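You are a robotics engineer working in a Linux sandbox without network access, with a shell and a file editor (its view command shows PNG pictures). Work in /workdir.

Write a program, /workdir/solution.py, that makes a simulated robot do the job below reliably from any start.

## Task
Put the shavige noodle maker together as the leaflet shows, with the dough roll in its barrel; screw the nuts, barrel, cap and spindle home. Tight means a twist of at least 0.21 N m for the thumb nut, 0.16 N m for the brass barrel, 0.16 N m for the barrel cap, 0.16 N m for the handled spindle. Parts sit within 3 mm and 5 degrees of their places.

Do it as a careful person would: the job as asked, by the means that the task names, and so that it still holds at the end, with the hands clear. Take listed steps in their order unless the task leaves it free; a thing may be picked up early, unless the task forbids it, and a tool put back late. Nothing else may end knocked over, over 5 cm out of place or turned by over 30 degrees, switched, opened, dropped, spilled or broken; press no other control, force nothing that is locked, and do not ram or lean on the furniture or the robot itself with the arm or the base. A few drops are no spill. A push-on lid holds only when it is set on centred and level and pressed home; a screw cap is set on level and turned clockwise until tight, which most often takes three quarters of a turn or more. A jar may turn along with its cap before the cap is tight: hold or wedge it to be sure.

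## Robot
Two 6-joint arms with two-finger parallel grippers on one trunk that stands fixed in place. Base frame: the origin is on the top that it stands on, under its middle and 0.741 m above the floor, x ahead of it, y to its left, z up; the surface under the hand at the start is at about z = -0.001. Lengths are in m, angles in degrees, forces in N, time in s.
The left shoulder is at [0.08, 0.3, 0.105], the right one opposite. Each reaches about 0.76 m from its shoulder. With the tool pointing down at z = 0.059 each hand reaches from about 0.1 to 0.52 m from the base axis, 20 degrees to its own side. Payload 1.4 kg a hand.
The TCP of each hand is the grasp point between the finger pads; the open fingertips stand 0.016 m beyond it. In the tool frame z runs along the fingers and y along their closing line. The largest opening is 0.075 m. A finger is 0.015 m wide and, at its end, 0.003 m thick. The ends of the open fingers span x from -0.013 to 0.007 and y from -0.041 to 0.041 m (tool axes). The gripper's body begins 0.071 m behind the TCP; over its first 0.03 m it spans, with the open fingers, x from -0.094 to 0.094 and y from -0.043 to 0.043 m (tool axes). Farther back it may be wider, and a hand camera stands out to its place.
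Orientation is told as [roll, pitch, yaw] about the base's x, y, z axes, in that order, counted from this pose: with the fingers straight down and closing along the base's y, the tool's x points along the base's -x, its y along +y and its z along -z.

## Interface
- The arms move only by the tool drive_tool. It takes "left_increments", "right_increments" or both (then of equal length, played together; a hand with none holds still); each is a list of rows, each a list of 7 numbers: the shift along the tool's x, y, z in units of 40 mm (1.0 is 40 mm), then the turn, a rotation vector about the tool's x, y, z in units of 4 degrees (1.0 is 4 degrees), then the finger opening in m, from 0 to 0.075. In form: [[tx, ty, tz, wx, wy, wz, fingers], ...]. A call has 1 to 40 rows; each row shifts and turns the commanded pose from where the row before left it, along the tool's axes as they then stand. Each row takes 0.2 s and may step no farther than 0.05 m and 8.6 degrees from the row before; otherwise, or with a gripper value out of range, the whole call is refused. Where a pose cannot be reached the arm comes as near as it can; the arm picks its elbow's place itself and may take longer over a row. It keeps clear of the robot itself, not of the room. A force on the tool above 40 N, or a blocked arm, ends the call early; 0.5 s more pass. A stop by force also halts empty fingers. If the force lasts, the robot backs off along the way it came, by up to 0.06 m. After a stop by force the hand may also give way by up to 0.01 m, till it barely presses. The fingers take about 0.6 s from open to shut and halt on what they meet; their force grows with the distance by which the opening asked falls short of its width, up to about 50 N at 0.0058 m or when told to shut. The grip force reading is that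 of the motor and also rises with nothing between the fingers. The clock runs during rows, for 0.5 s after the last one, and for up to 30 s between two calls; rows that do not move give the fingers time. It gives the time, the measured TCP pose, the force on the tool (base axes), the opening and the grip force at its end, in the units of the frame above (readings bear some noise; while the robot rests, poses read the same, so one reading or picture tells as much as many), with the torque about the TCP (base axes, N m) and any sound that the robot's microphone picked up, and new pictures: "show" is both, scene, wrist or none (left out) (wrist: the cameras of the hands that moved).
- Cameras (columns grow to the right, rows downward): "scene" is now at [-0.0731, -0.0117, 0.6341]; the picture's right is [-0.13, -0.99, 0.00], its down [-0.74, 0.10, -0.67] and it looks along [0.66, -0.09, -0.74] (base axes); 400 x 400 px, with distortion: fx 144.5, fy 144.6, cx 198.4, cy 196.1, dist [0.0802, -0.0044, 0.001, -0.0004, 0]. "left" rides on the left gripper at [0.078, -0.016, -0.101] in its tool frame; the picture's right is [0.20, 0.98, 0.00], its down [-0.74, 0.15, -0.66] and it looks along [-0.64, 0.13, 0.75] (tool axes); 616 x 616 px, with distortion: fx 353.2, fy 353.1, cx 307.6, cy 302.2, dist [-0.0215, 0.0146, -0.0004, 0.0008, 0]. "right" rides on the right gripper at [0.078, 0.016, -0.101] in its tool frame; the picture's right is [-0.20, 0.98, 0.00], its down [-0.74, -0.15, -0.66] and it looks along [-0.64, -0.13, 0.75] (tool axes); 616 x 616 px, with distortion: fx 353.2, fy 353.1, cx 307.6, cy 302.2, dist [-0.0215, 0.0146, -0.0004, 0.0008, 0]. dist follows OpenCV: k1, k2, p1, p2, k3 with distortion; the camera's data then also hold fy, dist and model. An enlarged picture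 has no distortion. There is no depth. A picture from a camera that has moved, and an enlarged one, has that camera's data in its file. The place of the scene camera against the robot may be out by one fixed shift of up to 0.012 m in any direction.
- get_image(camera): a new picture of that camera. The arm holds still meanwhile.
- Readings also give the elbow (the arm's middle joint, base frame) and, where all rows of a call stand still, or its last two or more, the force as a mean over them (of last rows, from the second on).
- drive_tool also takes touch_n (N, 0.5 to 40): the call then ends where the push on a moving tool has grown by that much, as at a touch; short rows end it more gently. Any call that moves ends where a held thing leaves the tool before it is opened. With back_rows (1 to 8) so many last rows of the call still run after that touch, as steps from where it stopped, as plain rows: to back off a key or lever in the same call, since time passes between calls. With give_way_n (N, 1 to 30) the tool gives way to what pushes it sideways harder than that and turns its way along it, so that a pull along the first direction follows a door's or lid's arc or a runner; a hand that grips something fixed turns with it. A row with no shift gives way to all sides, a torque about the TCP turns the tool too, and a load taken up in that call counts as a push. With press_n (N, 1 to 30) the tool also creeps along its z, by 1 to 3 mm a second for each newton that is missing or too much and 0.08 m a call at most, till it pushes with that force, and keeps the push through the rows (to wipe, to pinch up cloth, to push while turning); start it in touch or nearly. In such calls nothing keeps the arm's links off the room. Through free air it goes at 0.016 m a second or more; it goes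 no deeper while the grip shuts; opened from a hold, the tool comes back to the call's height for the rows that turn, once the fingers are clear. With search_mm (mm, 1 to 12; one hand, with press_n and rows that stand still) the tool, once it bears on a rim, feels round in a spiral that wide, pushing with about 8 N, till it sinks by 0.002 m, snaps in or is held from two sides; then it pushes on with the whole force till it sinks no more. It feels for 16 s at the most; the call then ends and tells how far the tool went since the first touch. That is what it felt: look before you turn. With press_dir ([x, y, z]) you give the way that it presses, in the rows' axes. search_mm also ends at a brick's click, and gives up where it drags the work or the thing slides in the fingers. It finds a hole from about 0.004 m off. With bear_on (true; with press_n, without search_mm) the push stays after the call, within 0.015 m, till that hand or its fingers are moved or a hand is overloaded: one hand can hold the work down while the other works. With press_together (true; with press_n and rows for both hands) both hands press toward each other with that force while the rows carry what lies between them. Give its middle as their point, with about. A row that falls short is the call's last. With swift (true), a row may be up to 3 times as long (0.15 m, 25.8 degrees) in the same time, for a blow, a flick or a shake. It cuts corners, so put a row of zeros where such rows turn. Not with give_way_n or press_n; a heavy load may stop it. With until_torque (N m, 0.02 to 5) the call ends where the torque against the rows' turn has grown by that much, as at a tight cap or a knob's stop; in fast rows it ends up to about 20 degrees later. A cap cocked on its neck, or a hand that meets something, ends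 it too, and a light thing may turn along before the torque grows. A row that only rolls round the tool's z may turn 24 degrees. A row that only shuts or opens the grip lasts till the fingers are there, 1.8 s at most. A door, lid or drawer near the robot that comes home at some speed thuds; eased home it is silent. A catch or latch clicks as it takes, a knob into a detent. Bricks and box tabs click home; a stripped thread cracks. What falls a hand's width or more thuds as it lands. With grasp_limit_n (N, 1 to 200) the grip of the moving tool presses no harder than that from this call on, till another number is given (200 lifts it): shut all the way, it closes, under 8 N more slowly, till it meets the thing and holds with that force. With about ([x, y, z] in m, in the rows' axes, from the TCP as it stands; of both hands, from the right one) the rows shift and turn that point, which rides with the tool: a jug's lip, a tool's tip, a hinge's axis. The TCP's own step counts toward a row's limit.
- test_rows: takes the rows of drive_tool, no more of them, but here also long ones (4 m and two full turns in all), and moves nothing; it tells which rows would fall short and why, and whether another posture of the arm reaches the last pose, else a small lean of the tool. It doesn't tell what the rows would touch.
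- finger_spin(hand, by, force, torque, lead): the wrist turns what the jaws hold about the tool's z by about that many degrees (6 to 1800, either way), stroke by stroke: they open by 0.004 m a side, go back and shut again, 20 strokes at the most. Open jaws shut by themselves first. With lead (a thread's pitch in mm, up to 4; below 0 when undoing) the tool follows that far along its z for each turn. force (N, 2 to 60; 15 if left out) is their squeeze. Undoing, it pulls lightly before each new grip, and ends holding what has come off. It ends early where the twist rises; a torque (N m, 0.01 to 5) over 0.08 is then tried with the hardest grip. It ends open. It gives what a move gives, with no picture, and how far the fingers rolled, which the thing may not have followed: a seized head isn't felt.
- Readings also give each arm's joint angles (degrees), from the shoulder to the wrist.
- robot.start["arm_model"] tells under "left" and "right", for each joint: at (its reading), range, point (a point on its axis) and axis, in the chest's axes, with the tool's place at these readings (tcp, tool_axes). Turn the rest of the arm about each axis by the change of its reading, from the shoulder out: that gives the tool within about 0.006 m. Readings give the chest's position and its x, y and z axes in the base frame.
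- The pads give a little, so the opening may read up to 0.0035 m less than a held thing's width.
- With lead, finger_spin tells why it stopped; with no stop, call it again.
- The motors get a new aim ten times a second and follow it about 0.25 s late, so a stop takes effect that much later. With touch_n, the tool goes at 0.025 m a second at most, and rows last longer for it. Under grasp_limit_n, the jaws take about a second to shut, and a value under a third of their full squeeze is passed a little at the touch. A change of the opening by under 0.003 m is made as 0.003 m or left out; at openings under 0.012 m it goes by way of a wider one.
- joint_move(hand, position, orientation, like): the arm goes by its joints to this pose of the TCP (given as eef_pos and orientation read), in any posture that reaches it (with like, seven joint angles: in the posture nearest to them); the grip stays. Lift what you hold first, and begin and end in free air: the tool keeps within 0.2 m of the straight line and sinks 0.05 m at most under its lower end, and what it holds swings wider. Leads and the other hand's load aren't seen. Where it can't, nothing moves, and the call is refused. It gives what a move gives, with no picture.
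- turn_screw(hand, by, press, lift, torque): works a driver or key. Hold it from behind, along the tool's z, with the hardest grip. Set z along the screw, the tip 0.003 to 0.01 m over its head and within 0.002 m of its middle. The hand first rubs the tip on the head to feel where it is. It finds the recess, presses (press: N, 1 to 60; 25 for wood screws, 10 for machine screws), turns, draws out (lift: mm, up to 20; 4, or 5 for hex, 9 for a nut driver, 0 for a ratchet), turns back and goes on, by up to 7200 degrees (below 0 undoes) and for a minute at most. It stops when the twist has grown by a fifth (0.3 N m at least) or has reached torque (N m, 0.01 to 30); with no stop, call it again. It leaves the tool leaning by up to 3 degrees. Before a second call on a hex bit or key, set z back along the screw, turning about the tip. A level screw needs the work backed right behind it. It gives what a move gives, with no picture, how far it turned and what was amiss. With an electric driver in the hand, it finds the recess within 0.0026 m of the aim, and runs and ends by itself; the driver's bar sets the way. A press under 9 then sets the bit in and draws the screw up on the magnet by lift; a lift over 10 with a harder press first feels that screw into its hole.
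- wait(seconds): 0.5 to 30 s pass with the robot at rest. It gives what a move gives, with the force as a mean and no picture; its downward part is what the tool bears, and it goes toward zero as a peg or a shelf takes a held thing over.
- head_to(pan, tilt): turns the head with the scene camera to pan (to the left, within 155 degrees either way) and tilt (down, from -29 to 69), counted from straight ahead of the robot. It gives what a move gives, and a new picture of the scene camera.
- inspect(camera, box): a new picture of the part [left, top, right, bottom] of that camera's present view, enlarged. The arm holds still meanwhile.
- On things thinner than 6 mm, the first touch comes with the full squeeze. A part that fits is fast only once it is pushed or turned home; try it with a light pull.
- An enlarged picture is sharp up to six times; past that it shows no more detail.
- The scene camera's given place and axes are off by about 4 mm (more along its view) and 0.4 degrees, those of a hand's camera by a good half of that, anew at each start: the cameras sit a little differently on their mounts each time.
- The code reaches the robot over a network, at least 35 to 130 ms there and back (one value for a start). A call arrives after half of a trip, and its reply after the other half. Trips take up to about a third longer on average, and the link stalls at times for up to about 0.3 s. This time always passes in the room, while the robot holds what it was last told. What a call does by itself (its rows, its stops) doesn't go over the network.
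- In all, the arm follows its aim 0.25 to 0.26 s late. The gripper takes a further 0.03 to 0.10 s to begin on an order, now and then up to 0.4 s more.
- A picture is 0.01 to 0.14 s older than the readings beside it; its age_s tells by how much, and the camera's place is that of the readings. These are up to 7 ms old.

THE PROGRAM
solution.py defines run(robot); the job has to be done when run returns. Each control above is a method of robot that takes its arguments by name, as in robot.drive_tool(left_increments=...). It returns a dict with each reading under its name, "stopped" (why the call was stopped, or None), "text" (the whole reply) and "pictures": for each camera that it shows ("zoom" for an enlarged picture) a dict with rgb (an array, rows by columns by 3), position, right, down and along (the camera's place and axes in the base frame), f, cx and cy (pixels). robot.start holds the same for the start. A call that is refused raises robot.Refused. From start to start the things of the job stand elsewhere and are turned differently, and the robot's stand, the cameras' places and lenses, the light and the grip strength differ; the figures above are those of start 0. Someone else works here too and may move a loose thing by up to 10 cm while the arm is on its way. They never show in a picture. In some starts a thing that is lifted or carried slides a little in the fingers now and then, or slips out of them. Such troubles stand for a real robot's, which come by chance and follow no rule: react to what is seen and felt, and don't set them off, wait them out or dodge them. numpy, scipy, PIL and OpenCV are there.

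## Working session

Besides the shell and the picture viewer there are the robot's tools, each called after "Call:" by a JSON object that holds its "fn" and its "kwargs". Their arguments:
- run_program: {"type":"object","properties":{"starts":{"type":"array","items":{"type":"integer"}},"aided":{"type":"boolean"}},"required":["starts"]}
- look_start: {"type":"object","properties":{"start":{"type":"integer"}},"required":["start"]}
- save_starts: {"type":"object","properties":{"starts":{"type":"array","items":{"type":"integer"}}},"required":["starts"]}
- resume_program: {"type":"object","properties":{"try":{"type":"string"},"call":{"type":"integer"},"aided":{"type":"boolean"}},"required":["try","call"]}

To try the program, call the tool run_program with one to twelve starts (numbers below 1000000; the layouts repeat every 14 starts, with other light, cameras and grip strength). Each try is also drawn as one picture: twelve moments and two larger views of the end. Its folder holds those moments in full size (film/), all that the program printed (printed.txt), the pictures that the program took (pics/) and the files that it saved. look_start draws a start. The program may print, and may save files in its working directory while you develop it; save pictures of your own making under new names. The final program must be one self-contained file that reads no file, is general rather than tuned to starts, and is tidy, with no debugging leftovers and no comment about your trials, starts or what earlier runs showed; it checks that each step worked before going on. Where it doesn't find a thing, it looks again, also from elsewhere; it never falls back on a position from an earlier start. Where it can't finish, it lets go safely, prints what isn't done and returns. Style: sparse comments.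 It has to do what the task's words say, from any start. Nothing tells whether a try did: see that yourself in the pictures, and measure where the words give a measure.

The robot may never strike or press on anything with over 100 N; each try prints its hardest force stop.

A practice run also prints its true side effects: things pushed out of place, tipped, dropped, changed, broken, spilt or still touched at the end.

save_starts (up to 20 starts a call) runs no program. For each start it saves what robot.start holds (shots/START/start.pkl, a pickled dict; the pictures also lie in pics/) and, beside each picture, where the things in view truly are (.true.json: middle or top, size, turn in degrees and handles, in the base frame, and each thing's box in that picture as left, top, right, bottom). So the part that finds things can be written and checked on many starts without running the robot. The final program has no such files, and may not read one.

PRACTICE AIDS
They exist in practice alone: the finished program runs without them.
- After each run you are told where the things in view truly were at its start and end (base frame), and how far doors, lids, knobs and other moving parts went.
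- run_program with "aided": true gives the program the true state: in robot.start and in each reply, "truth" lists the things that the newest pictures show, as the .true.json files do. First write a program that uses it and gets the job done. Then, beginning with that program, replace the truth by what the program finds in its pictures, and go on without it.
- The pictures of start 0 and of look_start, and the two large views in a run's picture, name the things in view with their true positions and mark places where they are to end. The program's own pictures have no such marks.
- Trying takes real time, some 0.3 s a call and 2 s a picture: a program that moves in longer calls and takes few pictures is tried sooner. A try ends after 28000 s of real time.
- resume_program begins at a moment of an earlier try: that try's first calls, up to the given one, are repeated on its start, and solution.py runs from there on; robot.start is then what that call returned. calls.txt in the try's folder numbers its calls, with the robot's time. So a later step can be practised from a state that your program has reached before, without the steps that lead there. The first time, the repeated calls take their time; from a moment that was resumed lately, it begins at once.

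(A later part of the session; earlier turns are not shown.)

```bash
cd /workdir && cat dev/i_sight.py dev/j_find.py dev/k_survey.py
```

```text
from h_bench import *


def around(things, margin):
    points = np.vstack([apply(thing.pose, thing.skin[::5]) for thing in things])
    return np.vstack([points + margin * axis for axis in np.vstack([np.eye(3), -np.eye(3)])])


def in_line(eye, a, b):
    rays = np.array([a.centre, b.centre]) - eye
    return norm(unit(rays[0]) - unit(rays[1])) < ((a.reach, b.reach) / norm(rays, axis=1)).sum()


class Sight(Bench):
    """Measuring things with the cameras, and the arms' errors with them."""

    def __init__(self, robot):
        super().__init__(robot)
        self.built, self.sightings, self.fingers = [], [], {}

    @property
    def base(self):
        return self.built[0]

    def match(self, thing, view, prior, guesses=(), anchor=None, thorough=False):
        """Fit a thing near any of the guesses or, without them, from where it is thought to be; nothing is moved."""
        eye = view.pose[:3, 3]
        view = view.behind([(t.solids, t.pose) for t in self.things if t is not thing and in_line(eye, t, thing)])
        if not len(guesses):
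            return Fit(thing.solids, thing.pose if anchor is None else anchor, prior, [view], start=thing.pose)
        scale = view.f / norm(thing.centre - eye) * np.sqrt(prior[:2, :2].max())
        fit = locate(thing.solids, guesses, prior, [view], int(np.clip(scale / 7, 2, 8)))
        return shake(thing.solids, fit, prior, view) if thorough else fit

    def shift(self, things, pose):
        change = pose @ inv(things[0].pose)
        for thing in things:
            thing.pose = change @ thing.pose

    def viewpoints(self, arm, point, near, far, lowest, count=600):
        """Joint angles from which the hand's camera has the point well in its picture."""
        rng = np.random.default_rng(1)
        yaw = heading(point - arm.chain.points[0]) + rng.uniform(-110, 110, count) * DEG
        axes = grip_axes(yaw, rng.uniform(-20, 45, count) * DEG) @ rot(np.outer(rng.uniform(-30, 30, count) * DEG, X))
        seen = apply(arm.mount, np.outer(rng.uniform(near, far, count), unit(np.array([0, -0.42, 1]))))
        poses = frame(point - np.einsum("nij,nj->ni", axes, seen), axes)
        q = arm.chain.inverse(poses[poses[:, 2, 3] > self.table + lowest])
        q = q[arm.chain.margin(q) > 7 * DEG]
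        return q[self.clearance(arm, q, self.hand(arm), [arm.load]) >= self.FAR]

    def sight_base(self, arm, view, prior):
        pose, ray = self.base.pose, unit(self.base.centre - view.pose[:3, 3])
        guesses = [nudged(pose, np.r_[far * ray, roll * ray] * np.sqrt(np.diag(prior)))
                   for far in range(-2, 3) for roll in range(-2, 3)]
        fit = self.match(self.base, view, prior, guesses, thorough=True)
        self.debug("base", view, [self.base], fit)
        if fit.score < 0.5 or fit.seen < 0.4:
            return False
        scatter = inv(fit.info + inv(spread(30, 10))) + spread(0.4, 0.15)
        self.sightings.append((arm, arm.links + arm.sag if arm else None, inv(self.camera(arm)) @ fit.pose,
                               inv(np.linalg.cholesky(scatter))))
        self.reconcile()
        return True

    def sight_fingers(self, arm):
        view = self.look(arm, apply(arm.tool, np.array(box((-25, 12), (-50, 50), (-15, 22))) * MM))
        view.screens, tip = [], arm.tool @ frame(TIP)
        fit = locate([Group(*body) for body in gripper(frame(-TIP), arm.width)[:2]], [tip], spread(3, 0.2), [view])
        self.log("fingers", fit.score, apply(inv(tip), fit.pose[:3, 3]) / MM)
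        if fit.score > 0.5:
            self.fingers.setdefault(arm, []).append(apply(inv(view.pose), fit.pose[:3, 3]))

    def reconcile(self):
        """Solve for the poses of base, scene camera and arms, the joints' offsets and the cameras' mounts."""
        arm_sizes = [np.array([12, 5, 3, 0.4, 0.8, 0.5]) * TWIST, np.array([0, 0.4, 0.6, 2.5, 2, 2]) * DEG,
                     np.array([2.3, 2, 2.5, 0.2, 0.2, 0.2]) * TWIST]
        sizes = np.array([(30, 30, 30, 0, 0, 6) * TWIST, (6, 6, 6, 0.3, 0.3, 0.3) * TWIST] + 2 * arm_sizes)
        base, scene = frame(self.base.pose[:3, 3], rot(Z * heading(self.base.pose[:3, 0]))), camera_pose(self.lens)

        def misses(x):
            twists = x.reshape(sizes.shape) * sizes
            self.base.pose, self.scene_fix = nudged(base, twists[0]), nudged(scene, twists[1]) @ inv(scene)
            for arm, (stand, offsets, mount) in zip(self.arms, (twists[2:5], twists[5:])):
                arm.offsets, arm.mount = offsets, nudged(arm.given_mount, mount)
                arm.chain.stand = nudged(frame(arm.chain.points[0]), stand) @ frame(-arm.chain.points[0])
            cameras = {None: iter([self.scene_fix @ scene] * len(self.sightings))}
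            for arm in {s[0] for s in self.sightings} - {None}:
                q = np.array([s[1] for s in self.sightings if s[0] is arm]) + arm.offsets
                cameras[arm] = iter(arm.chain.forward(q) @ arm.mount)
            errors = [weight @ gap(self.base.pose, next(cameras[arm]) @ seen) for arm, _, seen, weight in self.sightings]
            return np.concatenate([x] + [e / (1 + e @ e / 60) ** 0.25 for e in errors]
                                  + [(apply(arm.mount, np.median(tips, 0)) - TIP) / (0.3 * MM)
                                     for arm, tips in self.fingers.items()])

        left = misses(least_squares(misses, np.zeros(sizes.size), method="lm", xtol=1e-4).x)
        self.log("reconcile", left[48:48 + 6 * len(self.sightings)].reshape(-1, 6).std(0), self.base.pose[:3, 3] / MM)
        self.table = self.base.pose[2, 3]
        for plate, arm in zip(self.plates, self.arms):
            plate.pose = arm.chain.stand @ frame(arm.chain.points[0] * (1, 1, 0))

    def calibrate(self, arm):
        choices = self.viewpoints(arm, self.base.centre - 0.02 * Z, 0.21, 0.5, 0.15, 1500)
        visited, good = [], 0
        while good < 8 and len(visited) < min(14, len(choices)):
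            novelty = norm(choices[:, None] - (visited or [arm.q]), axis=2).min(1)
            visited.append(choices[novelty.argmax() if visited else novelty.argmin()])
            try:
                self.travel(arm, arm.within(visited[-1]))
            except Blocked:
                continue
            if len(self.fingers.get(arm, ())) < 5:
                self.sight_fingers(arm)
            shift = 13 if good < 2 else 6
            good += self.sight_base(arm, self.look(arm, around([self.base], 2.5 * shift * MM)), spread(shift, shift / 3.3))
        arm.ready = good >= 4
        self.log(arm.side, "offsets", arm.offsets / DEG, "mount", gap(arm.given_mount, arm.mount)[:3] / MM)
from i_sight import *

# Number, colour of the main body and least score of a fit, in the order of the search.
LOOKS = {"base": (1, "grey", 0.5), "saucer": (1, "blue", 0.3), "collar": (1, "warm", 0.4), "barrel": (1, "warm", 0.5),
         "cap": (1, "warm", 0.5), "holder": (1, "warm", 0.45), "spindle": (1, "warm", 0.28), "leg": (3, "warm", 0.55),
         "piston": (1, "warm", 0.71), "cup": (1, "grey", 0.6), "dough": (1, "pale", 0.7), "sieve": (1, "grey", 0.72),
         "nut": (3, "grey", 0.68)}
# The tilts, other than upright, at which a part can lie on the table.
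TILTS = {"cup": (90, 180), "leg": (90,), "collar": (180,), "nut": (47, 90, 180), "sieve": (90, 180),
         "barrel": (94, 180), "dough": (90,), "piston": (90, 142, 180), "cap": (90, 136, 180), "spindle": (90, 180)}
FLAT = ("plate", "saucer")


def resting(kind, tilt, yaw):
    R = rot(Z * yaw * DEG) @ rot(Y * tilt * DEG) @ rot(Z * 90 * DEG * (kind == "spindle"))
    return frame(-Z * (SKINS[kind] @ R[2]).min(), R)


class Plan(View):
    """Pictures taken from one place, redrawn as if the camera looked straight down, a millimetre to the pixel."""

    CORNER = np.array([-0.03, -1.0])
    SIZE = (800, 2000)

    def __init__(self, eye, table):
        self.table, self.pose = table, frame(eye, np.array([Y, X, -Z]).T)
        self.f, self.centre = (eye[2] - table) / MM, (eye[:2] - self.CORNER)[::-1] / MM
        self.rgb, self.valid = np.zeros(self.SIZE + (3,), np.uint8), np.zeros(self.SIZE, bool)

    def paste(self, view, clear):
        square = np.float32([(0, 0), (1, 0), (1, 1), (0, 1)]) * 20 + len(view.rgb) / 2
        warp = cv2.getPerspectiveTransform(square, np.float32(self.project(view.on_plane(square, self.table))))
        inside = cv2.warpPerspective(np.full(view.rgb.shape[:2], 255, np.uint8), warp, self.SIZE[::-1]) == 255
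        new = inside & clear & ~self.valid
        ahead = self.on_plane(np.argwhere(new)[:, ::-1], self.table) - view.pose[:3, 3]
        new[new] = ahead @ view.pose[:3, 2] > 0
        self.rgb[new], self.valid[new] = cv2.warpPerspective(view.rgb, warp, self.SIZE[::-1])[new], True

    def finish(self):
        """Sort the pixels by how they differ from the bare table around them."""
        View.__init__(self, self.rgb, self.f, self.centre, self.pose, valid=ndimage.binary_erosion(self.valid, None, 3))
        tones = cv2.transform(np.log(cv2.GaussianBlur(np.float32(self.rgb), (0, 0), 1.0) + 6),
                              np.array([(1 / 3, 1 / 3, 1 / 3), (1, 0, -1), (0.5, -1, 0.5)]))
        tones -= np.median(tones[::4, ::4][self.valid[::4, ::4]], 0)
        for blur, limit in ((20, 0.4), (8, 0.2)):
            bare = np.float32(self.valid & (abs(tones) < (limit, 0.15, 0.08)).all(2))[::4, ::4]
            ground = cv2.GaussianBlur(tones[::4, ::4] * bare[..., None], (0, 0), blur)
            tones -= cv2.resize(ground / (cv2.GaussianBlur(bare, (0, 0), blur)[..., None] + 0.02), self.SIZE[::-1])
        light, warmth, tint = np.moveaxis(tones * self.valid[..., None], 2, 0)
        self.colours = {"warm": warmth > 0.42, "blue": warmth < -0.14, "grey": (warmth < 0.42) & (abs(tint) < 0.25),
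                        "pale": (light > 0.12) & (warmth < 0.42) & (abs(tint) < 0.25)}
        self.covered = (light > 0.25) | (light < -0.8) | (abs(warmth) > 0.25) | (abs(tint) > 0.2)
        self.rims = cv2.morphologyEx(np.uint8(self.covered | (light > 0.16)), cv2.MORPH_CLOSE, np.ones((5, 5))) > 0
        solid = cv2.dilate(np.uint8(self.rims), np.ones((4, 4)))[::4, ::4]
        solid = np.uint8(ndimage.binary_fill_holes(np.pad(solid, ((0, 40), (0, 0)), "edge")))
        core = cv2.morphologyEx(solid, cv2.MORPH_OPEN, np.ones((33, 33)))
        self.core, self.large = (cv2.resize(mask[:-40], self.SIZE[::-1]) > 0
                                 for mask in (core, cv2.dilate(core, np.ones((15, 15))) & solid))
        return self

    def at(self, mask, points):
        u, v = np.moveaxis(np.round(self.project(points)).astype(int), -1, 0)
        return mask[np.clip(v, 0, self.SIZE[0] - 1), np.clip(u, 0, self.SIZE[1] - 1)]

    def silhouette(self, things, margin):
        mask = np.zeros(self.SIZE, np.uint8)
        for thing in things:
            for hull in HULLS[thing.kind]:
                rim = cv2.convexHull(np.int32(self.project(apply(thing.pose, hull)) + 0.5))
                cv2.polylines(cv2.fillConvexPoly(mask, rim, 1), [rim], True, 1, 2 * margin)
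        return mask > 0

    def sweep(self, solids, pose, shifts):
        """How well the outline of a body lies on edges, for each of the level shifts."""
        bare = copy.copy(self)
        bare.valid = np.broadcast_to(True, self.SIZE)
        line, maps = Outline(solids, shifted(pose, shifts.mean(0)), bare), self.edge_maps(3)
        steps, score = np.float32(shifts - shifts.mean(0))[:, :2].T, np.zeros(len(shifts))
        for points, keep in ((30, len(shifts)), (200, len(shifts) // 20 + 20)):
            pick, best = slice(None, None, len(line.weights) // points + 1), np.argsort(-score)[:keep]
            where = np.int32((np.float32(line.flow[pick, :, :2]) @ steps[:, best] + np.float32(line.pixels[pick, :, None])) / 3 + 1.5)
            hits = maps.take((line.bins[pick, None] * maps.shape[1] + where[:, 1]) * maps.shape[2] + where[:, 0], mode="clip")
            score[:] = 0
            score[best] = line.weights[pick] @ hits / (line.weights[pick].sum() + 0.1)
        return score

    def candidates(self, kind, known, tumbled):
        """Fits of that kind of thing wherever its colour shows, the best first."""
        colour, solids, eye = LOOKS[kind][1], SHAPES[kind], self.pose[:3, 3]
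        free = self.valid & ~self.large & ~self.silhouette([t for t in known if t.kind not in FLAT + ("base",) * tumbled], 2)
        mask, showing = self.colours[colour] & free, self.covered | self.colours["pale"]
        stray = showing & free & ~self.silhouette(known, 3)
        own, anything = (np.where(free, np.float32(m), 0.6) for m in (mask, showing))
        body, skin = (p[::len(p) // 60 + 1] for p in (solids[0].skin(6 * MM), SKINS[kind]))

        def likeness(pose, shifts=np.zeros(3)):
            a, b = (self.at(m, apply(pose, p) + shifts[..., None, :]).mean(-1) for m, p in ((own, body), (anything, skin)))
            return np.minimum(1, a / 0.55) * (np.minimum(1, b / 0.85) ** 2 if colour == "warm" else 1)

        spots, starts = 3 * np.argwhere(ndimage.binary_dilation(mask[::3, ::3], None, 7 if kind in PERIODS else 2)), []
        for tilt in (0,) + TILTS.get(kind, ())[:9 if tumbled else kind in ("barrel", "spindle")]:
            for yaw in range(0, 360 if tilt % 180 else PERIODS.get(kind, 1), 8):
                rest = shifted(resting(kind, tilt, yaw), Z * self.table)
                middle = apply(rest, skin.mean(0))
                shifts = self.on_plane(spots[:, ::-1], middle[2]) - middle
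                tiles = spots // (400 if kind == "base" else 200 if tilt or kind in PERIODS else 100) @ [1, 8]
                for group in (shifts[tiles == tile] for tile in np.unique(tiles)):
                    score = self.sweep(solids, rest, group)
                    score[score > 0] *= likeness(rest, group[score > 0])
                    for _ in range(3):
                        starts.append((score.max(), shifted(rest, group[score.argmax()])))
                        score[norm(group - group[score.argmax()], axis=1) < 0.012] = 0
        fits = []
        for _, start in sorted(starts, key=lambda s: -s[0])[:60]:
            thing = Thing(kind, start)
            if len(fits) > 24 or any(norm(gap(start, f.pose) / TWIST) < 9 for f in fits):
                continue
            view = self.behind([(t.solids, t.pose) for t in known if t.kind not in FLAT and in_line(eye, t, thing)])
            turn = 6 * (kind in PERIODS or abs(start[2, 2]) < 0.9)
            fit = Fit(solids, start, spread(9 if kind == "base" else (4, 4, 2), (1.5, 1.5, turn)), [view], (3, 2, 1.4, 0.8))
            thing.pose = fit.pose
            rim = self.silhouette([thing], 4) & ~self.silhouette([thing], 2)
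            fit.score *= likeness(fit.pose) * min(1, fit.seen / 0.6) * min(1, 1.2 - stray[rim].sum() / (rim.sum() + 1))
            fit.score *= 1 if start[2, 2] > 0.9 else 0.95
            fits.append(fit)
        return sorted(fits, key=lambda fit: -fit.score)
from j_find import *


class Survey(Sight):
    """Finding the parts, and mapping whatever else stands on the table."""

    def __init__(self, robot):
        super().__init__(robot)
        self.plan, self.refuted = None, []

    def park(self, arm, outward=128):
        posture = np.array([-outward, 32, 38, 80, 90, 0]) * DEG
        if abs(arm.q - posture).max() > 6 * DEG:
            self.travel(arm, posture)

    def make_way(self, arm):
        self.park(self.other(arm))

    def unshaded(self, plan, holder=None):
        """The pixels that the robot itself does not hide."""
        mask, rays = np.ones(plan.SIZE, np.uint8), unit(np.array(box(*[(-1, 0, 1)] * 3), float))
        groups = [(POLE[:2] if holder is None else POLE, 0.012)]
        for arm in self.arms:
            *links, hand = arm.hull.balls(arm.q, arm.hull.hand(arm.width))
            groups += [(np.vstack(links), 0.014), (hand, 0.005) if arm is holder else (hand[::-3], 0.018)]
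        for balls, margin in groups:
            for rim in balls[:, None, :3] + (balls[:, None, 3:] + margin) * rays:
                if rim[:, 2].max() < plan.pose[2, 3] - 0.02:
                    cv2.fillConvexPoly(mask, cv2.convexHull(np.int32(plan.project(rim))), 0)
        return mask > 0

    def overview(self):
        """Piece the table together from the scene camera while the arms stand aside."""
        plan, size = Plan(self.camera(None)[:3, 3], self.table), len(self.lens["rgb"])
        cells = plan.on_plane(np.mgrid[5:plan.SIZE[1]:10, 5:plan.SIZE[0]:10].T.reshape(-1, 2), self.table)
        pixels = self.raw_pixels(None, cells)
        reach = np.min([norm(cells - arm.chain.points[0], axis=1) for arm in self.arms], 0)
        wanted, tiles = (reach < 0.76) & (abs(pixels / size - 0.5).max(1) < 0.49), pixels // (size / 6.4) @ [1, 8]
        for inward in (None, *self.arms):
            for arm in sorted(self.arms, key=lambda a: a is inward):
                self.park(arm, -45 if arm is inward else 128)
            clear = self.unshaded(plan)
            todo = wanted & (clear & ~plan.valid)[5::10, 5::10].ravel()
            for tile in np.unique(tiles[todo]):
                if (todo & (tiles == tile)).sum() > 8:
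                    plan.paste(self.look(None, cells[todo & (tiles == tile)]), clear)
        self.plan = plan.finish()
        return plan

    def hover(self, point, slant):
        """Bring the nearer hand that gets there to where it sees the point from about that far off the vertical."""
        for arm in sorted(self.arms, key=lambda a: (not a.ready, norm(a.chain.points[0] - point))):
            self.make_way(arm)
            arm.opening = OPEN
            choices = self.viewpoints(arm, point, 0.24 - 0.08 * slant, 0.42 - 0.15 * slant, 0.12)
            if len(choices):
                eyes = (arm.chain.forward(choices) @ arm.mount)[:, :3, 3]
                self.travel(arm, choices[abs(np.arccos(unit(eyes - point)[:, 2]) - slant).argmin()])
                return arm
        return None

    def glance(self, point):
        """The table around a point, from above."""
        arm = self.hover(point, 0)
        if not arm:
            return None
        view = self.look(arm, point + np.array(box((-0.17, 0.17), (-0.17, 0.17), (0,))))
        plan = Plan(view.pose[:3, 3], self.table)
        plan.paste(view, self.unshaded(plan, arm))
        return plan.finish()

    def missing(self, kinds):
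        return [kind for kind in kinds if sum(t.kind == kind for t in self.things) < LOOKS[kind][0]]

    def lose(self, thing):
        self.things.remove(thing)
        self.refuted.append(thing)

    def take_stock(self, plan, kinds):
        for kind in self.missing(kinds):
            found, tumbled = [], any(t.kind == kind for t in self.refuted)
            for fit in plan.candidates(kind, self.things, tumbled):
                thing = Thing(kind, fit.pose)
                doubts = sum(t.kind == kind and norm(t.centre - thing.centre) < 0.012
                             and t.pose[:3, 2] @ fit.pose[:3, 2] > 0.9 for t in self.refuted)
                found.append((fit.score * 0.9 ** doubts, thing))
            for score, thing in sorted(found, key=lambda f: -f[0]):
                if (score > LOOKS[kind][2] and self.missing([kind])
                        and all(norm(t.centre - thing.centre) > 0.02 for t in self.things if t.kind == kind)):
                    self.log("found", kind, score, thing.centre / MM, thing.pose[:3, 2])
                    self.things.append(thing)
                    if kind == "base":
                        self.built.append(thing)
                        self.table = plan.table = thing.pose[2, 3]
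                    for holder in (t for t in self.things if t.kind == "holder" and kind == "spindle"):
                        if norm(holder.pose[:2, 3] - thing.centre[:2]) < 0.02:
                            thing.pose[:3, 3] = apply(holder.pose, 6 * MM * Z)
        self.debug_plan(plan)

    def map_clutter(self):
        """Distances to all else that the overview shows: small things are taken as low, large ones as leaning back."""
        plan, known = self.plan, self.plan.silhouette(self.things, 11)
        plan.rims &= ~known
        small = ndimage.binary_fill_holes(plan.rims & ~plan.large) & ~known
        small = cv2.morphologyEx(np.uint8(small), cv2.MORPH_OPEN, np.ones((9, 9))) > 0
        self.corner = np.r_[plan.CORNER, self.table]
        cells = self.corner + self.CELL * np.moveaxis(np.mgrid[:100, :250, :40], 0, -1)
        heights = cells[..., 2] - self.table
        depth = self.CELL * plan.at(plan.core, cells[:, :, :1]).cumsum(0)
        standing = np.logical_and.accumulate(plan.at(plan.large | ~plan.valid, cells), 2) & (heights < 2.5 * depth)
        taken = standing | plan.at(small, cells) & (heights < 0.045) & ~plan.at(known, cells[:, :, :1])
        taken[-1] = True
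        self.clutter = np.float32(ndimage.distance_transform_edt(~taken) - 0.4) * self.CELL

    def seek(self, kinds, near=None, afresh=True):
        """Look for what is missing: where it was lost, over the whole table, then place by place from the hands."""
        blind = [(0.14, -0.42), (0.14, 0.42), (0.1, 0)]
        grid = [(x, y) for x in (0.45, 0.25, 0.6, 0.06) for y in (-0.12, -0.36, 0.12, -0.6, 0.36, 0.6)]
        for place in ([] if near is None else [near[:2]]) + [None] * afresh + blind + grid:
            plan = self.missing(kinds) and (self.overview() if place is None else self.glance(np.r_[place, self.table]))
            if plan:
                self.take_stock(plan, LOOKS)
                self.map_clutter()
        if self.missing(kinds):
            raise Trouble("no %s is to be found" % self.missing(kinds)[0])
```

```bash
cd /workdir && cat dev/l_plan.py dev/n_screw.py; cat tools/sol_dev.py; cat dev/devtools.py; ls tools
```

```text
from k_survey import *

# Where a part can be held: how far the fingertips reach from its top and from its bottom, and its width there (mm).
HANDLE = (25, 37, 16.6)
BANDS = {"cup": [(17, 13, 62)], "leg": [(30, 30, 24)], "collar": [(10.5, 19, 49)], "nut": [(4, 13.5, 27)],
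         "sieve": [(6, 9, 41)], "barrel": [(30, 45, 49), (3, 12, 58.6)], "dough": [(23, 13, 38)],
         "piston": [(15.5, 25, 14), (3, 14, 41)], "cap": [(6, 20, 58.6)],
         "spindle": [(58, 72, 20), (33, 47, 12), (16, 32, 12), HANDLE]}
PAD = np.array([-1, 0, 8]) * MM
GAP = 0.014


def spins(step, end=360):
    return frame(R=rot(np.outer(np.arange(0, end, step) * DEG, Z)))


def grasp(band, yaw, lean):
    """Tool poses in the frame of a part."""
    axes, pad = grip_axes(*np.broadcast_arrays(yaw, lean)), PAD + Z * 3.5 * MM * (band[2] < 13 or band is HANDLE)
    tips = axes[..., 2, :] @ (FINGERS[1][0].corners[:4] - pad).T
    height = np.where(axes[..., 2, 2] < 0.01, band[0] * MM - tips.min(-1), band[1] * MM - tips.max(-1))
    return frame(np.multiply.outer(height, Z) - axes @ pad, axes)


class Holds:
    """All the ways to hold one kind of part, with a cost for how little of it the pads touch."""

    def __init__(self, kind, hull):
        def depth(points):
            return -np.min([solid.distance(points) for solid in SHAPES[kind]], 0)

        axis, rows = np.outer(np.arange(0.25, 80, 0.5) * MM, (0, 0, 1, 0)), []
        for band in BANDS[kind]:
            width, mount = band[2] * MM, ACROSS if band is HANDLE else np.eye(4)
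            yaw, lean = np.mgrid[0:360 if band is HANDLE else PERIODS.get(kind, 1):15, -180:180:7.5].reshape(2, -1)
            tools, core = mount @ grasp(band, yaw * DEG, lean * DEG), carried(mount, axis)
            touch = ((FINGERS[1][0].distance(carried(inv(tools), core)[..., :3] + Y * MM) < 0)
                     & (depth(core[:, :3] + tools[:, None, :3, 1] * (width / 2 - 0.8 * MM)) > 0)).sum(1) / 2
            balls = carried(tools, hull.hand(width + 4 * MM))
            good = (touch > 1) & ((depth(balls[..., :3]) + balls[..., 3]).max(1) < 0)
            rows.append((tools[good], np.full(good.sum(), width), 25 / touch[good] ** 2 + 3 * (band != BANDS[kind][0])))
        self.tools, self.widths, self.costs = map(np.concatenate, zip(*rows))


class Station:
    """Poses of a part that are as good as each other, and what each hold costs each arm there."""

    def __init__(self, poses, costs):
        self.poses, self.costs, self.best = poses, costs, costs.min(1)

    def pose(self, side, hold):
        return self.poses[self.costs[side, :, hold].argmin()]


class Planner(Survey):
    """Choosing hands and holds, with stops on the table where a single hold will not do."""

    STOP = 10.0

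    def __init__(self, robot):
        super().__init__(robot)
        self.holds, self.shunned = {kind: Holds(kind, self.arms[0].hull) for kind in BANDS}, []

    def awkwardness(self, arm, tools, width, lift, skip):
        """The cost of reaching each tool pose and rising from it; infinite where that cannot be done."""
        cost, hand = np.full(tools.shape[:-2], np.inf), arm.hull.hand(min(width + GAP, OPEN))
        rind = hand[ConvexHull(hand[:, :3]).vertices]
        able = (tools[..., 2, :3] @ rind[:, :3].T - rind[:, 3]).min(-1) + tools[..., 2, 3] > self.table - 0.003
        if not (arm.ready and able.any()):
            return cost
        tools = tools[able]
        out = (tools[:, :3, 3] - arm.chain.points[0]) * (1, 1, 0)
        q = arm.chain.inverse(np.array([tools, shifted(tools, Z * lift), shifted(tools, 0.03 * out)]))
        margin = arm.chain.margin(q - arm.offsets) / DEG
        margin = np.where(margin[2] > 0, margin[:2].min(0), -1)
        room = np.where(margin > 3, self.FAR, -1.0)
        for level in q[:2]:
            room[room > 0] = np.minimum(room[room > 0], self.clearance(arm, level[room > 0], hand, skip, True))
        total = (16 * np.exp(-abs(room) / 0.002) + 10 * np.exp((3 - margin) / 3.5) + (norm(out, axis=1) / 0.5) ** 4
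                 + 6 * (1 + tools[:, 2, 2]) + (tools[:, 2, 1] / 0.2) ** 2
                 + ((q[0, :, 4] / DEG - 90) / 45) ** 2 + (q[0, :, 5] / DEG / 110) ** 2)
        for tool in self.shunned:
            total += 5 * (abs((tools - tool)[:, :3] / (0.35, 0.35, 0.35, 0.03)).max((1, 2)) < 1)
        cost[able] = np.where(room > 0, total, np.inf)
        return cost

    def station(self, kind, poses, lift=0.03, skip=()):
        holds = self.holds[kind]
        costs = np.zeros((2, len(poses), len(holds.tools)))
        for side, arm in enumerate(self.arms):
            for width in np.unique(holds.widths):
                alike = holds.widths == width
                costs[side][:, alike] = self.awkwardness(arm, poses[:, None] @ holds.tools[alike], width, lift, skip)
        return Station(poses, costs)

    def rest(self, part, pose):
        return self.station(part.kind, pose @ spins(PERIODS.get(part.kind, 10)), skip=[part])

    def free_spots(self, part):
        """A roomy place on the table for each arm and one for both, not far from the part."""
        spots = np.array(box(np.arange(0.14, 0.55, 0.015), np.arange(-0.7, 0.7, 0.015), [self.table]))
        spots = spots[self.plan.at(self.plan.valid, spots)]
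        room = self.room(np.insert(spots + 0.01 * Z, 3, 0.075, 1)[:, None], [part])
        off = np.array([(norm(spots - arm.chain.points[0], axis=1) - 0.38) ** 2 for arm in self.arms])
        worth = room - 0.04 * norm(spots - part.centre, axis=1) - 2.5 * np.vstack([off, off.max(0)])
        return spots[np.unique(np.where(room > part.reach - 0.065, worth, worth - 1).argmax(1))]

    def stops(self, part, tilts):
        """Stations on the table at which a part can be left and taken anew."""
        poses = [resting(part.kind, tilt, yaw) for tilt in tilts
                 for yaw in range(0, 360 if tilt % 180 else PERIODS.get(part.kind, 1), 20)]
        return [self.rest(part, shifted(pose, spot - apply(pose, part.middle) * (1, 1, 0)))
                for spot in self.free_spots(part) for pose in poses]

    def next_move(self, part, start, goal):
        """The arm's number, the hold and the station for the first stage of the cheapest way to the goal."""
        costs, stations = self.holds[part.kind].costs, [goal]
        firm = [0] * (part.kind != "spindle") + [t for t in TILTS[part.kind] if abs(t - 90) < 9]
        for tilts, enough in (([], self.STOP + 3 + (costs + goal.best).min()), (firm, np.inf), ([100], np.inf)):
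            stations += self.stops(part, tilts) if tilts else []
            table = np.array([station.best for station in stations])
            onward = np.r_[0, np.full(len(stations) - 1, np.inf)]
            for _ in range(4):
                arrival = table + onward[:, None, None]
                onward = np.r_[0, self.STOP + (table[1:] + costs + arrival.min(0)).min((1, 2), initial=np.inf)]
            total = start.best + costs + arrival
            if total.min() < enough:
                index, side, hold = np.unravel_index(total.argmin(), total.shape)
                self.log("move", part.kind, "stop" if index else "goal", side, "lean", np.arctan2(-self.holds[part.kind].tools[hold][2, 0], -self.holds[part.kind].tools[hold][2, 2]) / DEG, self.holds[part.kind].widths[hold] / MM, "cost", start.best[side, hold], costs[hold], table[index, side, hold], onward[index])
                return side, hold, stations[index]
        raise Trouble("no hand can bring the %s to its place" % part.kind)
from m_hands import *

# Squeeze for running a thread down (N) and the twist that it is tightened with (N m).
THREADS = {"nut": (25, 0.46), "barrel": (20, 0.6), "cap": (15, 0.6), "spindle": (50, 0.6)}
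TURN = 2 * np.pi


class Arc:
    """A hand that turns about an upright axis, between two headings."""

    def __init__(self, arm, band, lean, low, high):
        self.arm, self.band, self.lean, self.low, self.high = arm, band, lean, low, high
        self.pivot, self.opening = None, min(band[2] * MM + GAP + 2 * MM, OPEN)

    @property
    def yaw(self):
        middle = (self.low + self.high) / 2
        return middle + wrap(heading(np.cross(self.arm.tool[:3, 1], Z)) - middle)

    def tool(self, yaw):
        return shifted(grasp(self.band, yaw, self.lean), self.pivot)

    def sweep(self, end, pace, pitch=0.0, **options):
        start = self.yaw
        yaws = np.linspace(start, end, int(abs(end - start) / (5 * DEG)) + 2)[1:]
        tools = shifted(self.tool(yaws), np.outer((yaws - start) / TURN * pitch, Z))
        stopped = self.arm.follow(self.arm.chain.inverse(tools), pace, not pitch, **options)
        self.pivot = self.pivot + (self.yaw - start) / TURN * pitch * Z
        return stopped

    def strain(self, goal):
        """Wind the hand on by small steps against a thread that is home; gives the largest twist."""
        arm, start, most = self.arm, self.yaw, 0.0
        for yaw in np.arange(start - 4 * DEG, max(start - 34 * DEG, self.low - DEG), -4 * DEG):
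            arm.follow([arm.chain.inverse(self.tool(yaw))], free=False)
            most = max(most, (arm.torque + np.cross(arm.tool[:3, 3] - self.pivot, arm.force))[2])
            if most > goal:
                break
        return most


class Screwing(Hands):
    """Running the threads down and tightening them."""

    def gauge(self, arm, part, guide, spin):
        """Measure a part on the work; tells whether it shows there."""
        place = inv(self.base.pose) @ part.pose
        view = self.look(arm, around([part, guide], 0.012))
        self.track_work(guide, view, 2.5)
        part.pose, spin = self.base.pose @ place, spin * (part.kind == "spindle")
        guesses = part.pose @ frame(R=rot(np.outer(np.arange(-spin, spin + 1, 6) * DEG, Z)))
        fit = self.match(part, view, spread((1.2, 1.2, 4), (2, 2, 4 * (part.kind in PERIODS))), guesses)
        self.debug("gauge", view, [part], fit)
        part.sure = fit.score > 0.35
        if part.sure:
            part.pose = fit.pose
        return part.sure

    def arcs(self, part, seat):
        """For each arm and lean, the longest run of headings over which the hand can turn about the part."""
        band, arcs = BANDS[part.kind][0], []
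        for arm in self.arms:
            yaws = heading(seat[:3, 3] - arm.chain.points[0]) + np.arange(-130, 131, 5) * DEG
            for lean in np.arange(0, 51, 5) * DEG:
                arc, able = Arc(arm, band, lean, 0, 0), np.ones(len(yaws), bool)
                for arc.pivot in (seat[:3, 3], part.pose[:3, 3]):
                    q = arm.chain.inverse(arc.tool(yaws))
                    able &= arm.chain.margin(q - arm.offsets) > 4 * DEG
                    able[able] = self.clearance(arm, q[able], arm.hull.hand(arc.opening), [part], True) > 1.5 * MM
                runs, count = ndimage.label(able)
                if count:
                    arc.low, arc.high = yaws[runs == np.bincount(runs[able]).argmax()][[0, -1]]
                if arc.high - arc.low > 70 * DEG:
                    arcs.append(arc)
        if not arcs:
            raise Trouble("no hand can turn the %s" % part.kind)
        return arcs

    def embrace(self, arc, yaw, part, guide, seat):
        """Set the open fingers around a part on the work."""
        arm, place = arc.arm, apply(inv(self.base.pose), np.r_[seat[:2, 3], part.pose[2, 3]])
        self.make_way(arm)
        arm.opening = arc.opening
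        self.travel(arm, self.escape(arm, arc.tool(yaw), 3)[-1])
        self.track_work(guide, self.look(arm, around([part, guide], 0.012)), 2.5)
        arc.pivot = apply(self.base.pose, place)
        self.close_in(arm, arc.tool(yaw), 3)

    def tighten(self, arc, kind, pitch):
        """One slow stroke with the hardest grip; tells whether the thread took the full twist."""
        arc.arm.shut(50)
        while arc.yaw > arc.low + 15 * DEG and arc.sweep(arc.low + 10 * DEG, 0.7, pitch, until_torque=0.25):
            twist = arc.strain(THREADS[kind][1])
            self.log("strain", kind, twist, arc.yaw / DEG)
            if twist > 0.8 * THREADS[kind][1]:
                return True
        return False

    def wind(self, part, guide, seat, pitch, height):
        """Screw a round part home, stroke by stroke."""
        arc = max(self.arcs(part, seat), key=lambda a: a.high - a.low - a.lean)
        arm, left, tight = arc.arm, height / pitch * TURN, False
        self.log("wind", part.kind, arm.side, arc.lean / DEG, arc.low / DEG, arc.high / DEG)
        self.embrace(arc, (arc.low + arc.high) / 2, part, guide, seat)
        while not tight and left > -TURN:
            arc.sweep(arc.high, 3, swift=True)
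            if left > 70 * DEG:
                arm.shut(THREADS[part.kind][0])
                if arc.sweep(max(arc.low, arc.high - left + 45 * DEG), 2.5, pitch, swift=True, until_torque=0.2):
                    tight = self.tighten(arc, part.kind, pitch)
            else:
                tight = self.tighten(arc, part.kind, pitch)
            left -= max(arc.high - arc.yaw, 20 * DEG)
            self.log("stroke", left / DEG, arm.width / MM, (apply(arm.tool, PAD) - arc.pivot) / MM, arm.force, arm.torque)
            if not -5 < arm.width / MM - arc.band[2] < 3:
                raise Trouble("the fingers lost the %s" % part.kind)
            arm.open(arc.opening)
            part.pose[2, 3] = arc.pivot[2]
        self.withdraw(arm)
        return arm, tight

    def crank(self, arm, part, pitch, turn):
        """Push the spindle's handle round with the shut fingers, till it stiffens or has turned that far."""
        pivot, handle = part.pose[:3, 3].copy(), heading(part.pose[:3, 0])
        outward = heading(pivot - arm.chain.points[0])
        first = outward + wrap(handle + 90 * DEG - outward, np.pi) + np.pi

        def tools(angles, lean):
            axes, sunk = grip_axes(outward, lean), np.maximum(first - angles - 70 * DEG, 0) / TURN * pitch
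            return frame(pivot + np.c_[0.04 * np.cos(angles), 0.04 * np.sin(angles), 0.062 - sunk] - axes @ PAD, axes)

        marks = first - turn - 70 * DEG + np.r_[1980:150:-30, 150:-1:-12.5] * DEG
        marks = np.r_[first, marks[marks < first - 25 * DEG]]
        lean = next((lean for lean in np.arange(30, 56, 5) * DEG
                     if arm.chain.margin(arm.chain.inverse(tools(marks, lean)) - arm.offsets).min() > 4 * DEG), 60 * DEG)
        arm.opening = 0.0
        self.close_in(arm, tools(marks, lean)[0], 3)
        for start, end in zip(marks, marks[1:]):
            arm.follow(arm.chain.inverse(tools(np.linspace(start, end, 4)[1:], lean)), 0.4, False)
            lag = wrap(heading(apply(arm.tool, PAD) - pivot) - end)
            done = max(first - end - lag - 70 * DEG, 0)
            part.pose = frame(pivot - Z * done / TURN * pitch, rot(Z * (handle - done)))
            self.log("crank", done / DEG, lag / DEG, arm.force)
            if lag > 15 * DEG:
                break
        arm.follow(arm.chain.inverse(tools(end + lag + np.array([10, 25]) * DEG, lean)), 0.4)
        self.withdraw(arm)

    def wrench(self, part, guide, seat, pitch):
        """Tighten the spindle with the fingers astride its handle."""
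        def grip(arc):
            handle = arc.low + 25 * DEG + (heading(part.pose[:3, 0]) - arc.low - 25 * DEG) % np.pi
            return min(handle - 5 * DEG, arc.high), handle - arc.high

        arc = min(self.arcs(part, seat), key=lambda a: a.lean + max(grip(a)[1], 0) + max(70 * DEG + a.low - grip(a)[0], 0))
        yaw, askew = grip(arc)
        self.log("wrench", arc.arm.side, arc.lean / DEG, arc.low / DEG, arc.high / DEG, yaw / DEG, askew / DEG)
        if askew > 62 * DEG:
            return None, False
        arc.opening = OPEN
        self.embrace(arc, yaw, part, guide, seat)
        tight = self.tighten(arc, "spindle", pitch)
        askew = np.arcsin(np.clip((arc.arm.width - 0.019) / 0.03, 0, 0.8))
        part.pose = frame(arc.pivot, rot(Z * (arc.yaw + askew)))
        self.log("wrenched", tight, arc.yaw / DEG, arc.arm.width / MM)
        arc.arm.open(OPEN)
        self.withdraw(arc.arm)
        return arc.arm, tight

    def screw(self, arm, part, guide, place, pitch):
        tight = False
        for attempt in range(7):
            seat = self.base.pose @ place
            height = part.pose[2, 3] - seat[2, 3]
            self.log("height", height / MM)
            if tight and height < 2.2 * MM:
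                return
            if part.kind != "spindle":
                arm, tight = self.wind(part, guide, seat, pitch, height)
            elif height > 3 * MM or attempt % 2 == 0:
                self.crank(arm, part, pitch, max(height / pitch * TURN, 110 * DEG))
            else:
                turner, tight = self.wrench(part, guide, seat, pitch)
                arm = turner or arm
            if not self.gauge(arm, part, guide, 90):
                break
        raise Trouble("the %s does not screw home" % part.kind)
import sys, traceback; sys.path.insert(0,'/workdir/dev')
import o_job
from o_job import *
from devtools import *
class E(Job,Debug): pass
watch(Arm)
def run(robot):
    t=time.time(); o_job.Job=E; r=Rec(robot)
    try: o_job.run(r)
    except Exception as x:
        open('log.txt','a').write(traceback.format_exc()); print('CRASH',repr(x)[:150])
    for l in open('log.txt'):
        if 'TROUBLE' in l: print(l.strip()[:110])
import os, time, pickle
from d_vision import *
np.set_printoptions(precision=2, suppress=True, linewidth=200)
U = np.r_[[MM] * 3, [DEG] * 3]


class Rec:
    """robot wrapper: counts calls, logs (pictures as png refs are in pics/)"""
    def __init__(s, robot):
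        s.r = robot; s.start = robot.start; s.Refused = robot.Refused; s.n = 0; s.t = 0; s.truth = []; s.real = 0; s.last = robot.start
        s.f = open('calls.log', 'w')
    def __getattr__(s, n):
        if n.startswith('__'): raise AttributeError(n)
        def f(**k):
            s.n += 1; t = time.time()
            r = getattr(s.r, n)(**k); s.real += time.time() - t
            s.t = r.get('time', s.t); s.truth = r.get('truth') or s.truth; s.last = r
            extra = [l for l in r['text'].split('\n') if not l.startswith(('time', 'left_', 'right_', 'chest', 'head', 'left joints', 'right joints', 'truth'))]
            print(s.n, s.t, n, {a: (len(b) if a.endswith('increments') else b) for a, b in k.items()}, r.get('stopped'), ' | '.join(extra)[:300], file=s.f, flush=True)
            return r
        return f


def overlay(view, bodies, sz=420, gamma=.7):
    ls = [Outline(s, T, view, 7) for s, T in bodies]; px = np.vstack([l.pixels for l in ls] + [np.zeros((0, 2))])
    H, W = view.rgb.shape[:2]; s = sz / max(W, H)
    im = cv2.resize((255 * (view.rgb / 255.) ** gamma).astype(np.uint8), None, fx=s, fy=s, interpolation=cv2.INTER_AREA)
    for l, c in zip(ls, [(255, 0, 0), (0, 255, 0), (0, 255, 255), (255, 0, 255)] * 20):
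        for u in (l.pixels + .5) * s - .5: cv2.circle(im, tuple(np.round(u * 16).astype(int)), 9, c, -1, cv2.LINE_AA, 4)
    return im


class Debug:
    def log(self, *a):
        with open('log.txt', 'a') as f:
            print('%d %.0fs' % (self.robot.n, self.robot.t), *[round(float(x), 2) if isinstance(x, (float, np.floating)) else x for x in a], file=f)
    def debug(self, tag, view, things, fit):
        os.makedirs('dbg', exist_ok=True)
        first = things[0]; rel = [(t.kind, inv(first.pose) @ t.pose) for t in things]
        others = [(t.kind, t.pose) for t in self.things if t not in things and norm(t.pose[:3, 3] - first.pose[:3, 3]) < .2]
        name = 'dbg/%04d_%s_%s' % (self.robot.n, tag, first.kind)
        self.log('  ', tag, first.kind, 'score %.2f seen %.2f' % (fit.score, fit.seen), gap(first.pose, fit.pose) / U)
        pickle.dump(dict(jpg=cv2.imencode('.jpg', view.rgb, [cv2.IMWRITE_JPEG_QUALITY, 97, cv2.IMWRITE_JPEG_SAMPLING_FACTOR, cv2.IMWRITE_JPEG_SAMPLING_FACTOR_444])[1], f=view.f, centre=view.centre, pose=view.pose,
                         screens=[T for _, T in view.screens], rel=rel, others=others, guess=first.pose, fit=fit.pose, score=fit.score, truth=self.robot.truth), open(name + '.pkl', 'wb'))
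    def save(self, name):
        r = self.robot; self.log('SAVE', name)
        for o in [self] + self.arms: o.robot = None
        self.calls = r.n
        pickle.dump(self.__dict__, open('state_%s.pkl' % name, 'wb'))
        for o in [self] + self.arms: o.robot = r
    def restore(self, robot, path):
        self.__dict__.update(pickle.load(open(path, 'rb'))); robot.n = self.calls
        for o in [self] + self.arms: o.robot = robot
        for t in self.things: t.__dict__.update({k: v for k, v in type(t)(t.kind, t.pose).__dict__.items() if k in ('solids', 'skin', 'middle', 'reach') or k not in t.__dict__})
    def debug_plan(self, plan):
        os.makedirs('dbg', exist_ok=True); im = plan.rgb.copy()
        for t in self.things:
            for u in Outline(t.solids, t.pose, plan, 4).pixels.round().astype(int): im[u[1], u[0]] = (255, 0, 0)
        r, c = np.nonzero(plan.valid[::8, ::8]); cv2.imwrite('dbg/%04d_plan.jpg' % self.robot.n, im[r.min() * 8:r.max() * 8, c.min() * 8:c.max() * 8, ::-1])
        pickle.dump((cv2.imencode('.jpg', plan.rgb, [cv2.IMWRITE_JPEG_QUALITY, 97, cv2.IMWRITE_JPEG_SAMPLING_FACTOR, cv2.IMWRITE_JPEG_SAMPLING_FACTOR_444])[1], plan.f, plan.table, plan.pose, np.packbits(plan.valid), [(t.kind, t.pose) for t in self.things]), open('dbg/%04d.plan' % self.robot.n, 'wb'))


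def watch(Arm):
    """log aim - motors after every send"""
    send = Arm.send
    def spy(self, aims, **o):
        try: return send(self, aims, **o)
        finally:
            if hasattr(self.robot, 'f'):
                a = np.asarray(aims)[-1]
                print('    lag', (a - self.motors) / DEG, gap(self.chain.forward(self.motors), self.chain.forward(a)) / U, 'q', (self.motors / DEG).round(), 'F', self.force, file=self.robot.f, flush=True)
    Arm.send = spy
ac.sh
ar.sh
dry.py
ed.py
enters.py
errfit.py
errfit2.py
last.sh
lm.py
mont.py
par.sh
plans.py
show.py
sol_dev.py
tumble.py
worlds.py
```

```bash
cd /workdir && cat tools/ar.sh tools/ac.sh; grep -n "TROUBLE\|STEP\|move \|found" runs/038_start6/log.txt | cut -c1-170 | tail -70; tail -32 runs/038_start6/log.txt | cut -c1-170
```

```text
# ar.sh run from to [exclude-regex]
awk -v a=$2 -v b=$3 '$1+0>=a && $1+0<=b' /workdir/runs/$1/log.txt | grep -v -E "${4:-^$}" | sed 's/  */ /g' | cut -c1-${W:-150}
awk -v a=$2 -v b=$3 '/^[0-9]/{n=$1+0} n>=a && n<=b' /workdir/runs/$1/calls.log | grep -v inspect | sed "s/  */ /g; s/_increments//; s/drive_tool //" | cut -c1-${W:-210}
6:39 48s found base 0.83 [304.07 -41.84  39.45] [ 0.01 -0.    1.  ]
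71:85 167s found saucer 0.83 [ 431.48 -204.31   -7.11] [-0.  0.  1.]
72:85 167s found collar 0.79 [356.81 205.12  -0.2 ] [ 0. -0.  1.]
73:85 167s found barrel 0.7 [ 309.63 -208.04   16.24] [ 0.97  0.22 -0.05]
74:85 167s found cap 0.82 [ 367.58 -335.06   10.63] [-0.  0.  1.]
75:85 167s found holder 0.87 [ 468.77 -311.69    8.21] [ 0. -0.  1.]
76:85 167s found spindle 0.4 [239.18 195.42  27.88] [0.07 0.02 1.  ]
77:85 167s found leg 0.86 [149.29  69.1   19.79] [ 0.01 -0.01  1.  ]
78:85 167s found leg 0.79 [207.53 166.08  20.28] [ 0. -0.  1.]
79:85 167s found piston 0.87 [ 197.12 -318.48    3.68] [-0.  0.  1.]
80:85 167s found cup 0.83 [ 194.09 -223.07    5.36] [-0.02  0.02  1.  ]
81:85 167s found dough 0.9 [ 373.8  -406.79    8.14] [-0.  0.  1.]
82:85 167s found sieve 0.81 [132.79 -63.48  -1.84] [-0.02  0.    1.  ]
83:85 167s found nut 0.93 [ 92.01 182.94  -1.36] [-0. -0.  1.]
84:85 167s found nut 0.93 [140.65 120.64  -1.12] [-0. -0.  1.]
85:85 167s found nut 0.83 [448.97  62.11  -0.96] [-0.01 -0.    1.  ]
133:181 478s TROUBLE no leg is to be found
138:211 510s found base 0.82 [304.32 -41.86  39.1 ] [ 0.01 -0.    1.  ]
193:247 624s found saucer 0.83 [ 431.14 -204.47   -7.  ] [-0.  0.  1.]
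194:247 624s found collar 0.81 [356.64 205.    -0.27] [ 0. -0.  1.]
195:247 624s found barrel 0.7 [ 309.32 -208.19   16.3 ] [ 0.97  0.22 -0.05]
196:247 624s found cap 0.81 [ 367.37 -335.28   10.59] [-0.  0.  1.]
197:247 624s found holder 0.87 [ 468.18 -311.7     8.51] [ 0. -0.  1.]
198:247 624s found spindle 0.47 [ 457.78 -271.81   -1.1 ] [-1.    0.06  0.01]
199:247 624s found leg 0.88 [149.2   69.07  19.79] [ 0.01 -0.01  1.  ]
200:247 624s found leg 0.85 [207.7  166.12  19.47] [ 0.01 -0.    1.  ]
201:247 624s found leg 0.69 [252.99 198.58  20.32] [ 0.01 -0.01  1.  ]
202:247 624s found piston 0.87 [ 196.93 -318.79    3.47] [-0.  0.  1.]
203:247 624s found cup 0.83 [ 194.01 -223.4     4.93] [-0.02  0.02  1.  ]
204:247 624s found dough 0.87 [ 373.31 -406.77    8.32] [-0.  0.  1.]
205:247 624s found sieve 0.81 [132.57 -63.6   -1.97] [-0.02  0.    1.  ]
206:247 624s found nut 0.93 [140.57 120.61  -1.38] [-0. -0.  1.]
207:247 624s found nut 0.93 [ 91.8  182.86  -1.35] [-0. -0.  1.]
208:247 624s found nut 0.82 [449.08  62.03  -1.34] [-0.01 -0.    1.  ]
210:247 624s STEP 0 cup
211:247 624s move cup goal 1 lean -0.0 62.0 cost 0.08 0.15 0.53 0.0
218:254 647s TROUBLE stopped in row 4 (right hand): the held thing left the tool; the commanded pose is now the measured one
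220:259 653s found cup 0.77 [ 192.01 -218.46    6.57] [ 0.02 -0.   -1.  ]
221:259 653s move cup stop 1 lean 142.5 62.0 cost 1.93 0.17 3.28 27.41
233:274 681s move cup stop 0 lean -37.5 62.0 cost 2.99 0.16 2.58 11.68
237:279 706s TROUBLE the cup is not where it was
239:281 712s found cup 0.64 [170.1    6.85  21.54] [ 0.17 -0.99  0.02]
240:281 712s move cup stop 0 lean 90.0 62.0 cost 0.21 0.15 1.13 21.06
251:296 746s move cup goal 0 lean 45.0 62.0 cost 4.85 0.17 5.38 0.0
284:321 774s STEP 1 leg
285:321 774s move leg goal 0 lean 15.0 24.0 cost 0.25 0.05 0.55 0.0
308:339 795s STEP 2 leg
309:339 795s move leg goal 1 lean 15.0 24.0 cost 0.54 0.05 0.39 0.0
330:358 830s STEP 3 leg
331:358 830s move leg goal 0 lean 22.5 24.0 cost 0.54 0.05 1.25 0.0
362:383 864s STEP 4 collar
363:383 864s move collar goal 0 lean 15.0 49.0 cost 0.37 0.35 0.83 0.0
392:407 888s STEP 5 nut
393:407 888s move nut goal 1 lean 7.5 27.0 cost 0.79 0.23 0.27 0.0
437:480 1041s STEP 6 nut
438:480 1041s move nut goal 0 lean 15.0 27.0 cost 1.09 0.23 0.48 0.0
482:556 1198s STEP 7 nut
483:556 1198s move nut goal 1 lean 30.0 27.0 cost 2.81 0.23 1.24 0.0
487:563 1222s TROUBLE the right arm did not get where it was sent
488:563 1222s move nut goal 0 lean -22.5 27.0 cost 1.42 0.23 2.97 0.0
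492:571 1248s TROUBLE the left arm did not get where it was sent
493:571 1248s move nut goal 1 lean 30.0 27.0 cost 8.26 0.23 1.24 0.0
502:584 1278s TROUBLE the fingers do not get around the nut
503:587 1288s TROUBLE the right arm did not get where it was sent
    ~~~~~~~~~~~~^^^^^^^^^^^^^^^^^^^^^
  File "/workdir/dev/o_job.py", line 149, in persist
    return action(*args)
  File "/workdir/dev/o_job.py", line 96, in step
    arm = self.fetch(kind, height, mouth, let_go)
  File "/workdir/dev/o_job.py", line 53, in fetch
    self.seek([kind], self.refuted[-1].centre if self.refuted else None)
    ~~~~~~~~~^^^^^^^^^^^^^^^^^^^^^^^^^^^^^^^^^^^^^^^^^^^^^^^^^^^^^^^^^^^
  File "/workdir/dev/k_survey.py", line 120, in seek
    plan = self.missing(kinds) and (self.overview() if place is None else self.glance(np.r_[place, self.table]))
                                                                          ~~~~~~~~~~~^^^^^^^^^^^^^^^^^^^^^^^^^^
  File "/workdir/dev/k_survey.py", line 64, in glance
    arm = self.hover(point, 0)
  File "/workdir/dev/k_survey.py", line 53, in hover
    self.make_way(arm)
    ~~~~~~~~~~~~~^^^^^
  File "/workdir/dev/k_survey.py", line 17, in make_way
    self.park(self.other(arm))
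    ~~~~~~~~~^^^^^^^^^^^^^^^^^
  File "/workdir/dev/k_survey.py", line 14, in park
    self.travel(arm, posture)
    ~~~~~~~~~~~^^^^^^^^^^^^^^
  File "/workdir/dev/h_bench.py", line 122, in travel
    arm.follow(self.route(arm, goal))
               ~~~~~~~~~~^^^^^^^^^^^
  File "/workdir/dev/h_bench.py", line 96, in route
    if joined(*ends):
       ~~~~~~^^^^^^^
  File "/workdir/dev/h_bench.py", line 93, in joined
    way = np.linspace(a, b, int(norm((b - a) * [1, 1, 1, .6, .6, .4]) / (2.5 * DEG)) + 2)
                            ~~~^^^^^^^^^^^^^^^^^^^^^^^^^^^^^^^^^^^^^^^^^^^^^^^^^^^^^
ValueError: cannot convert float NaN to integer
```

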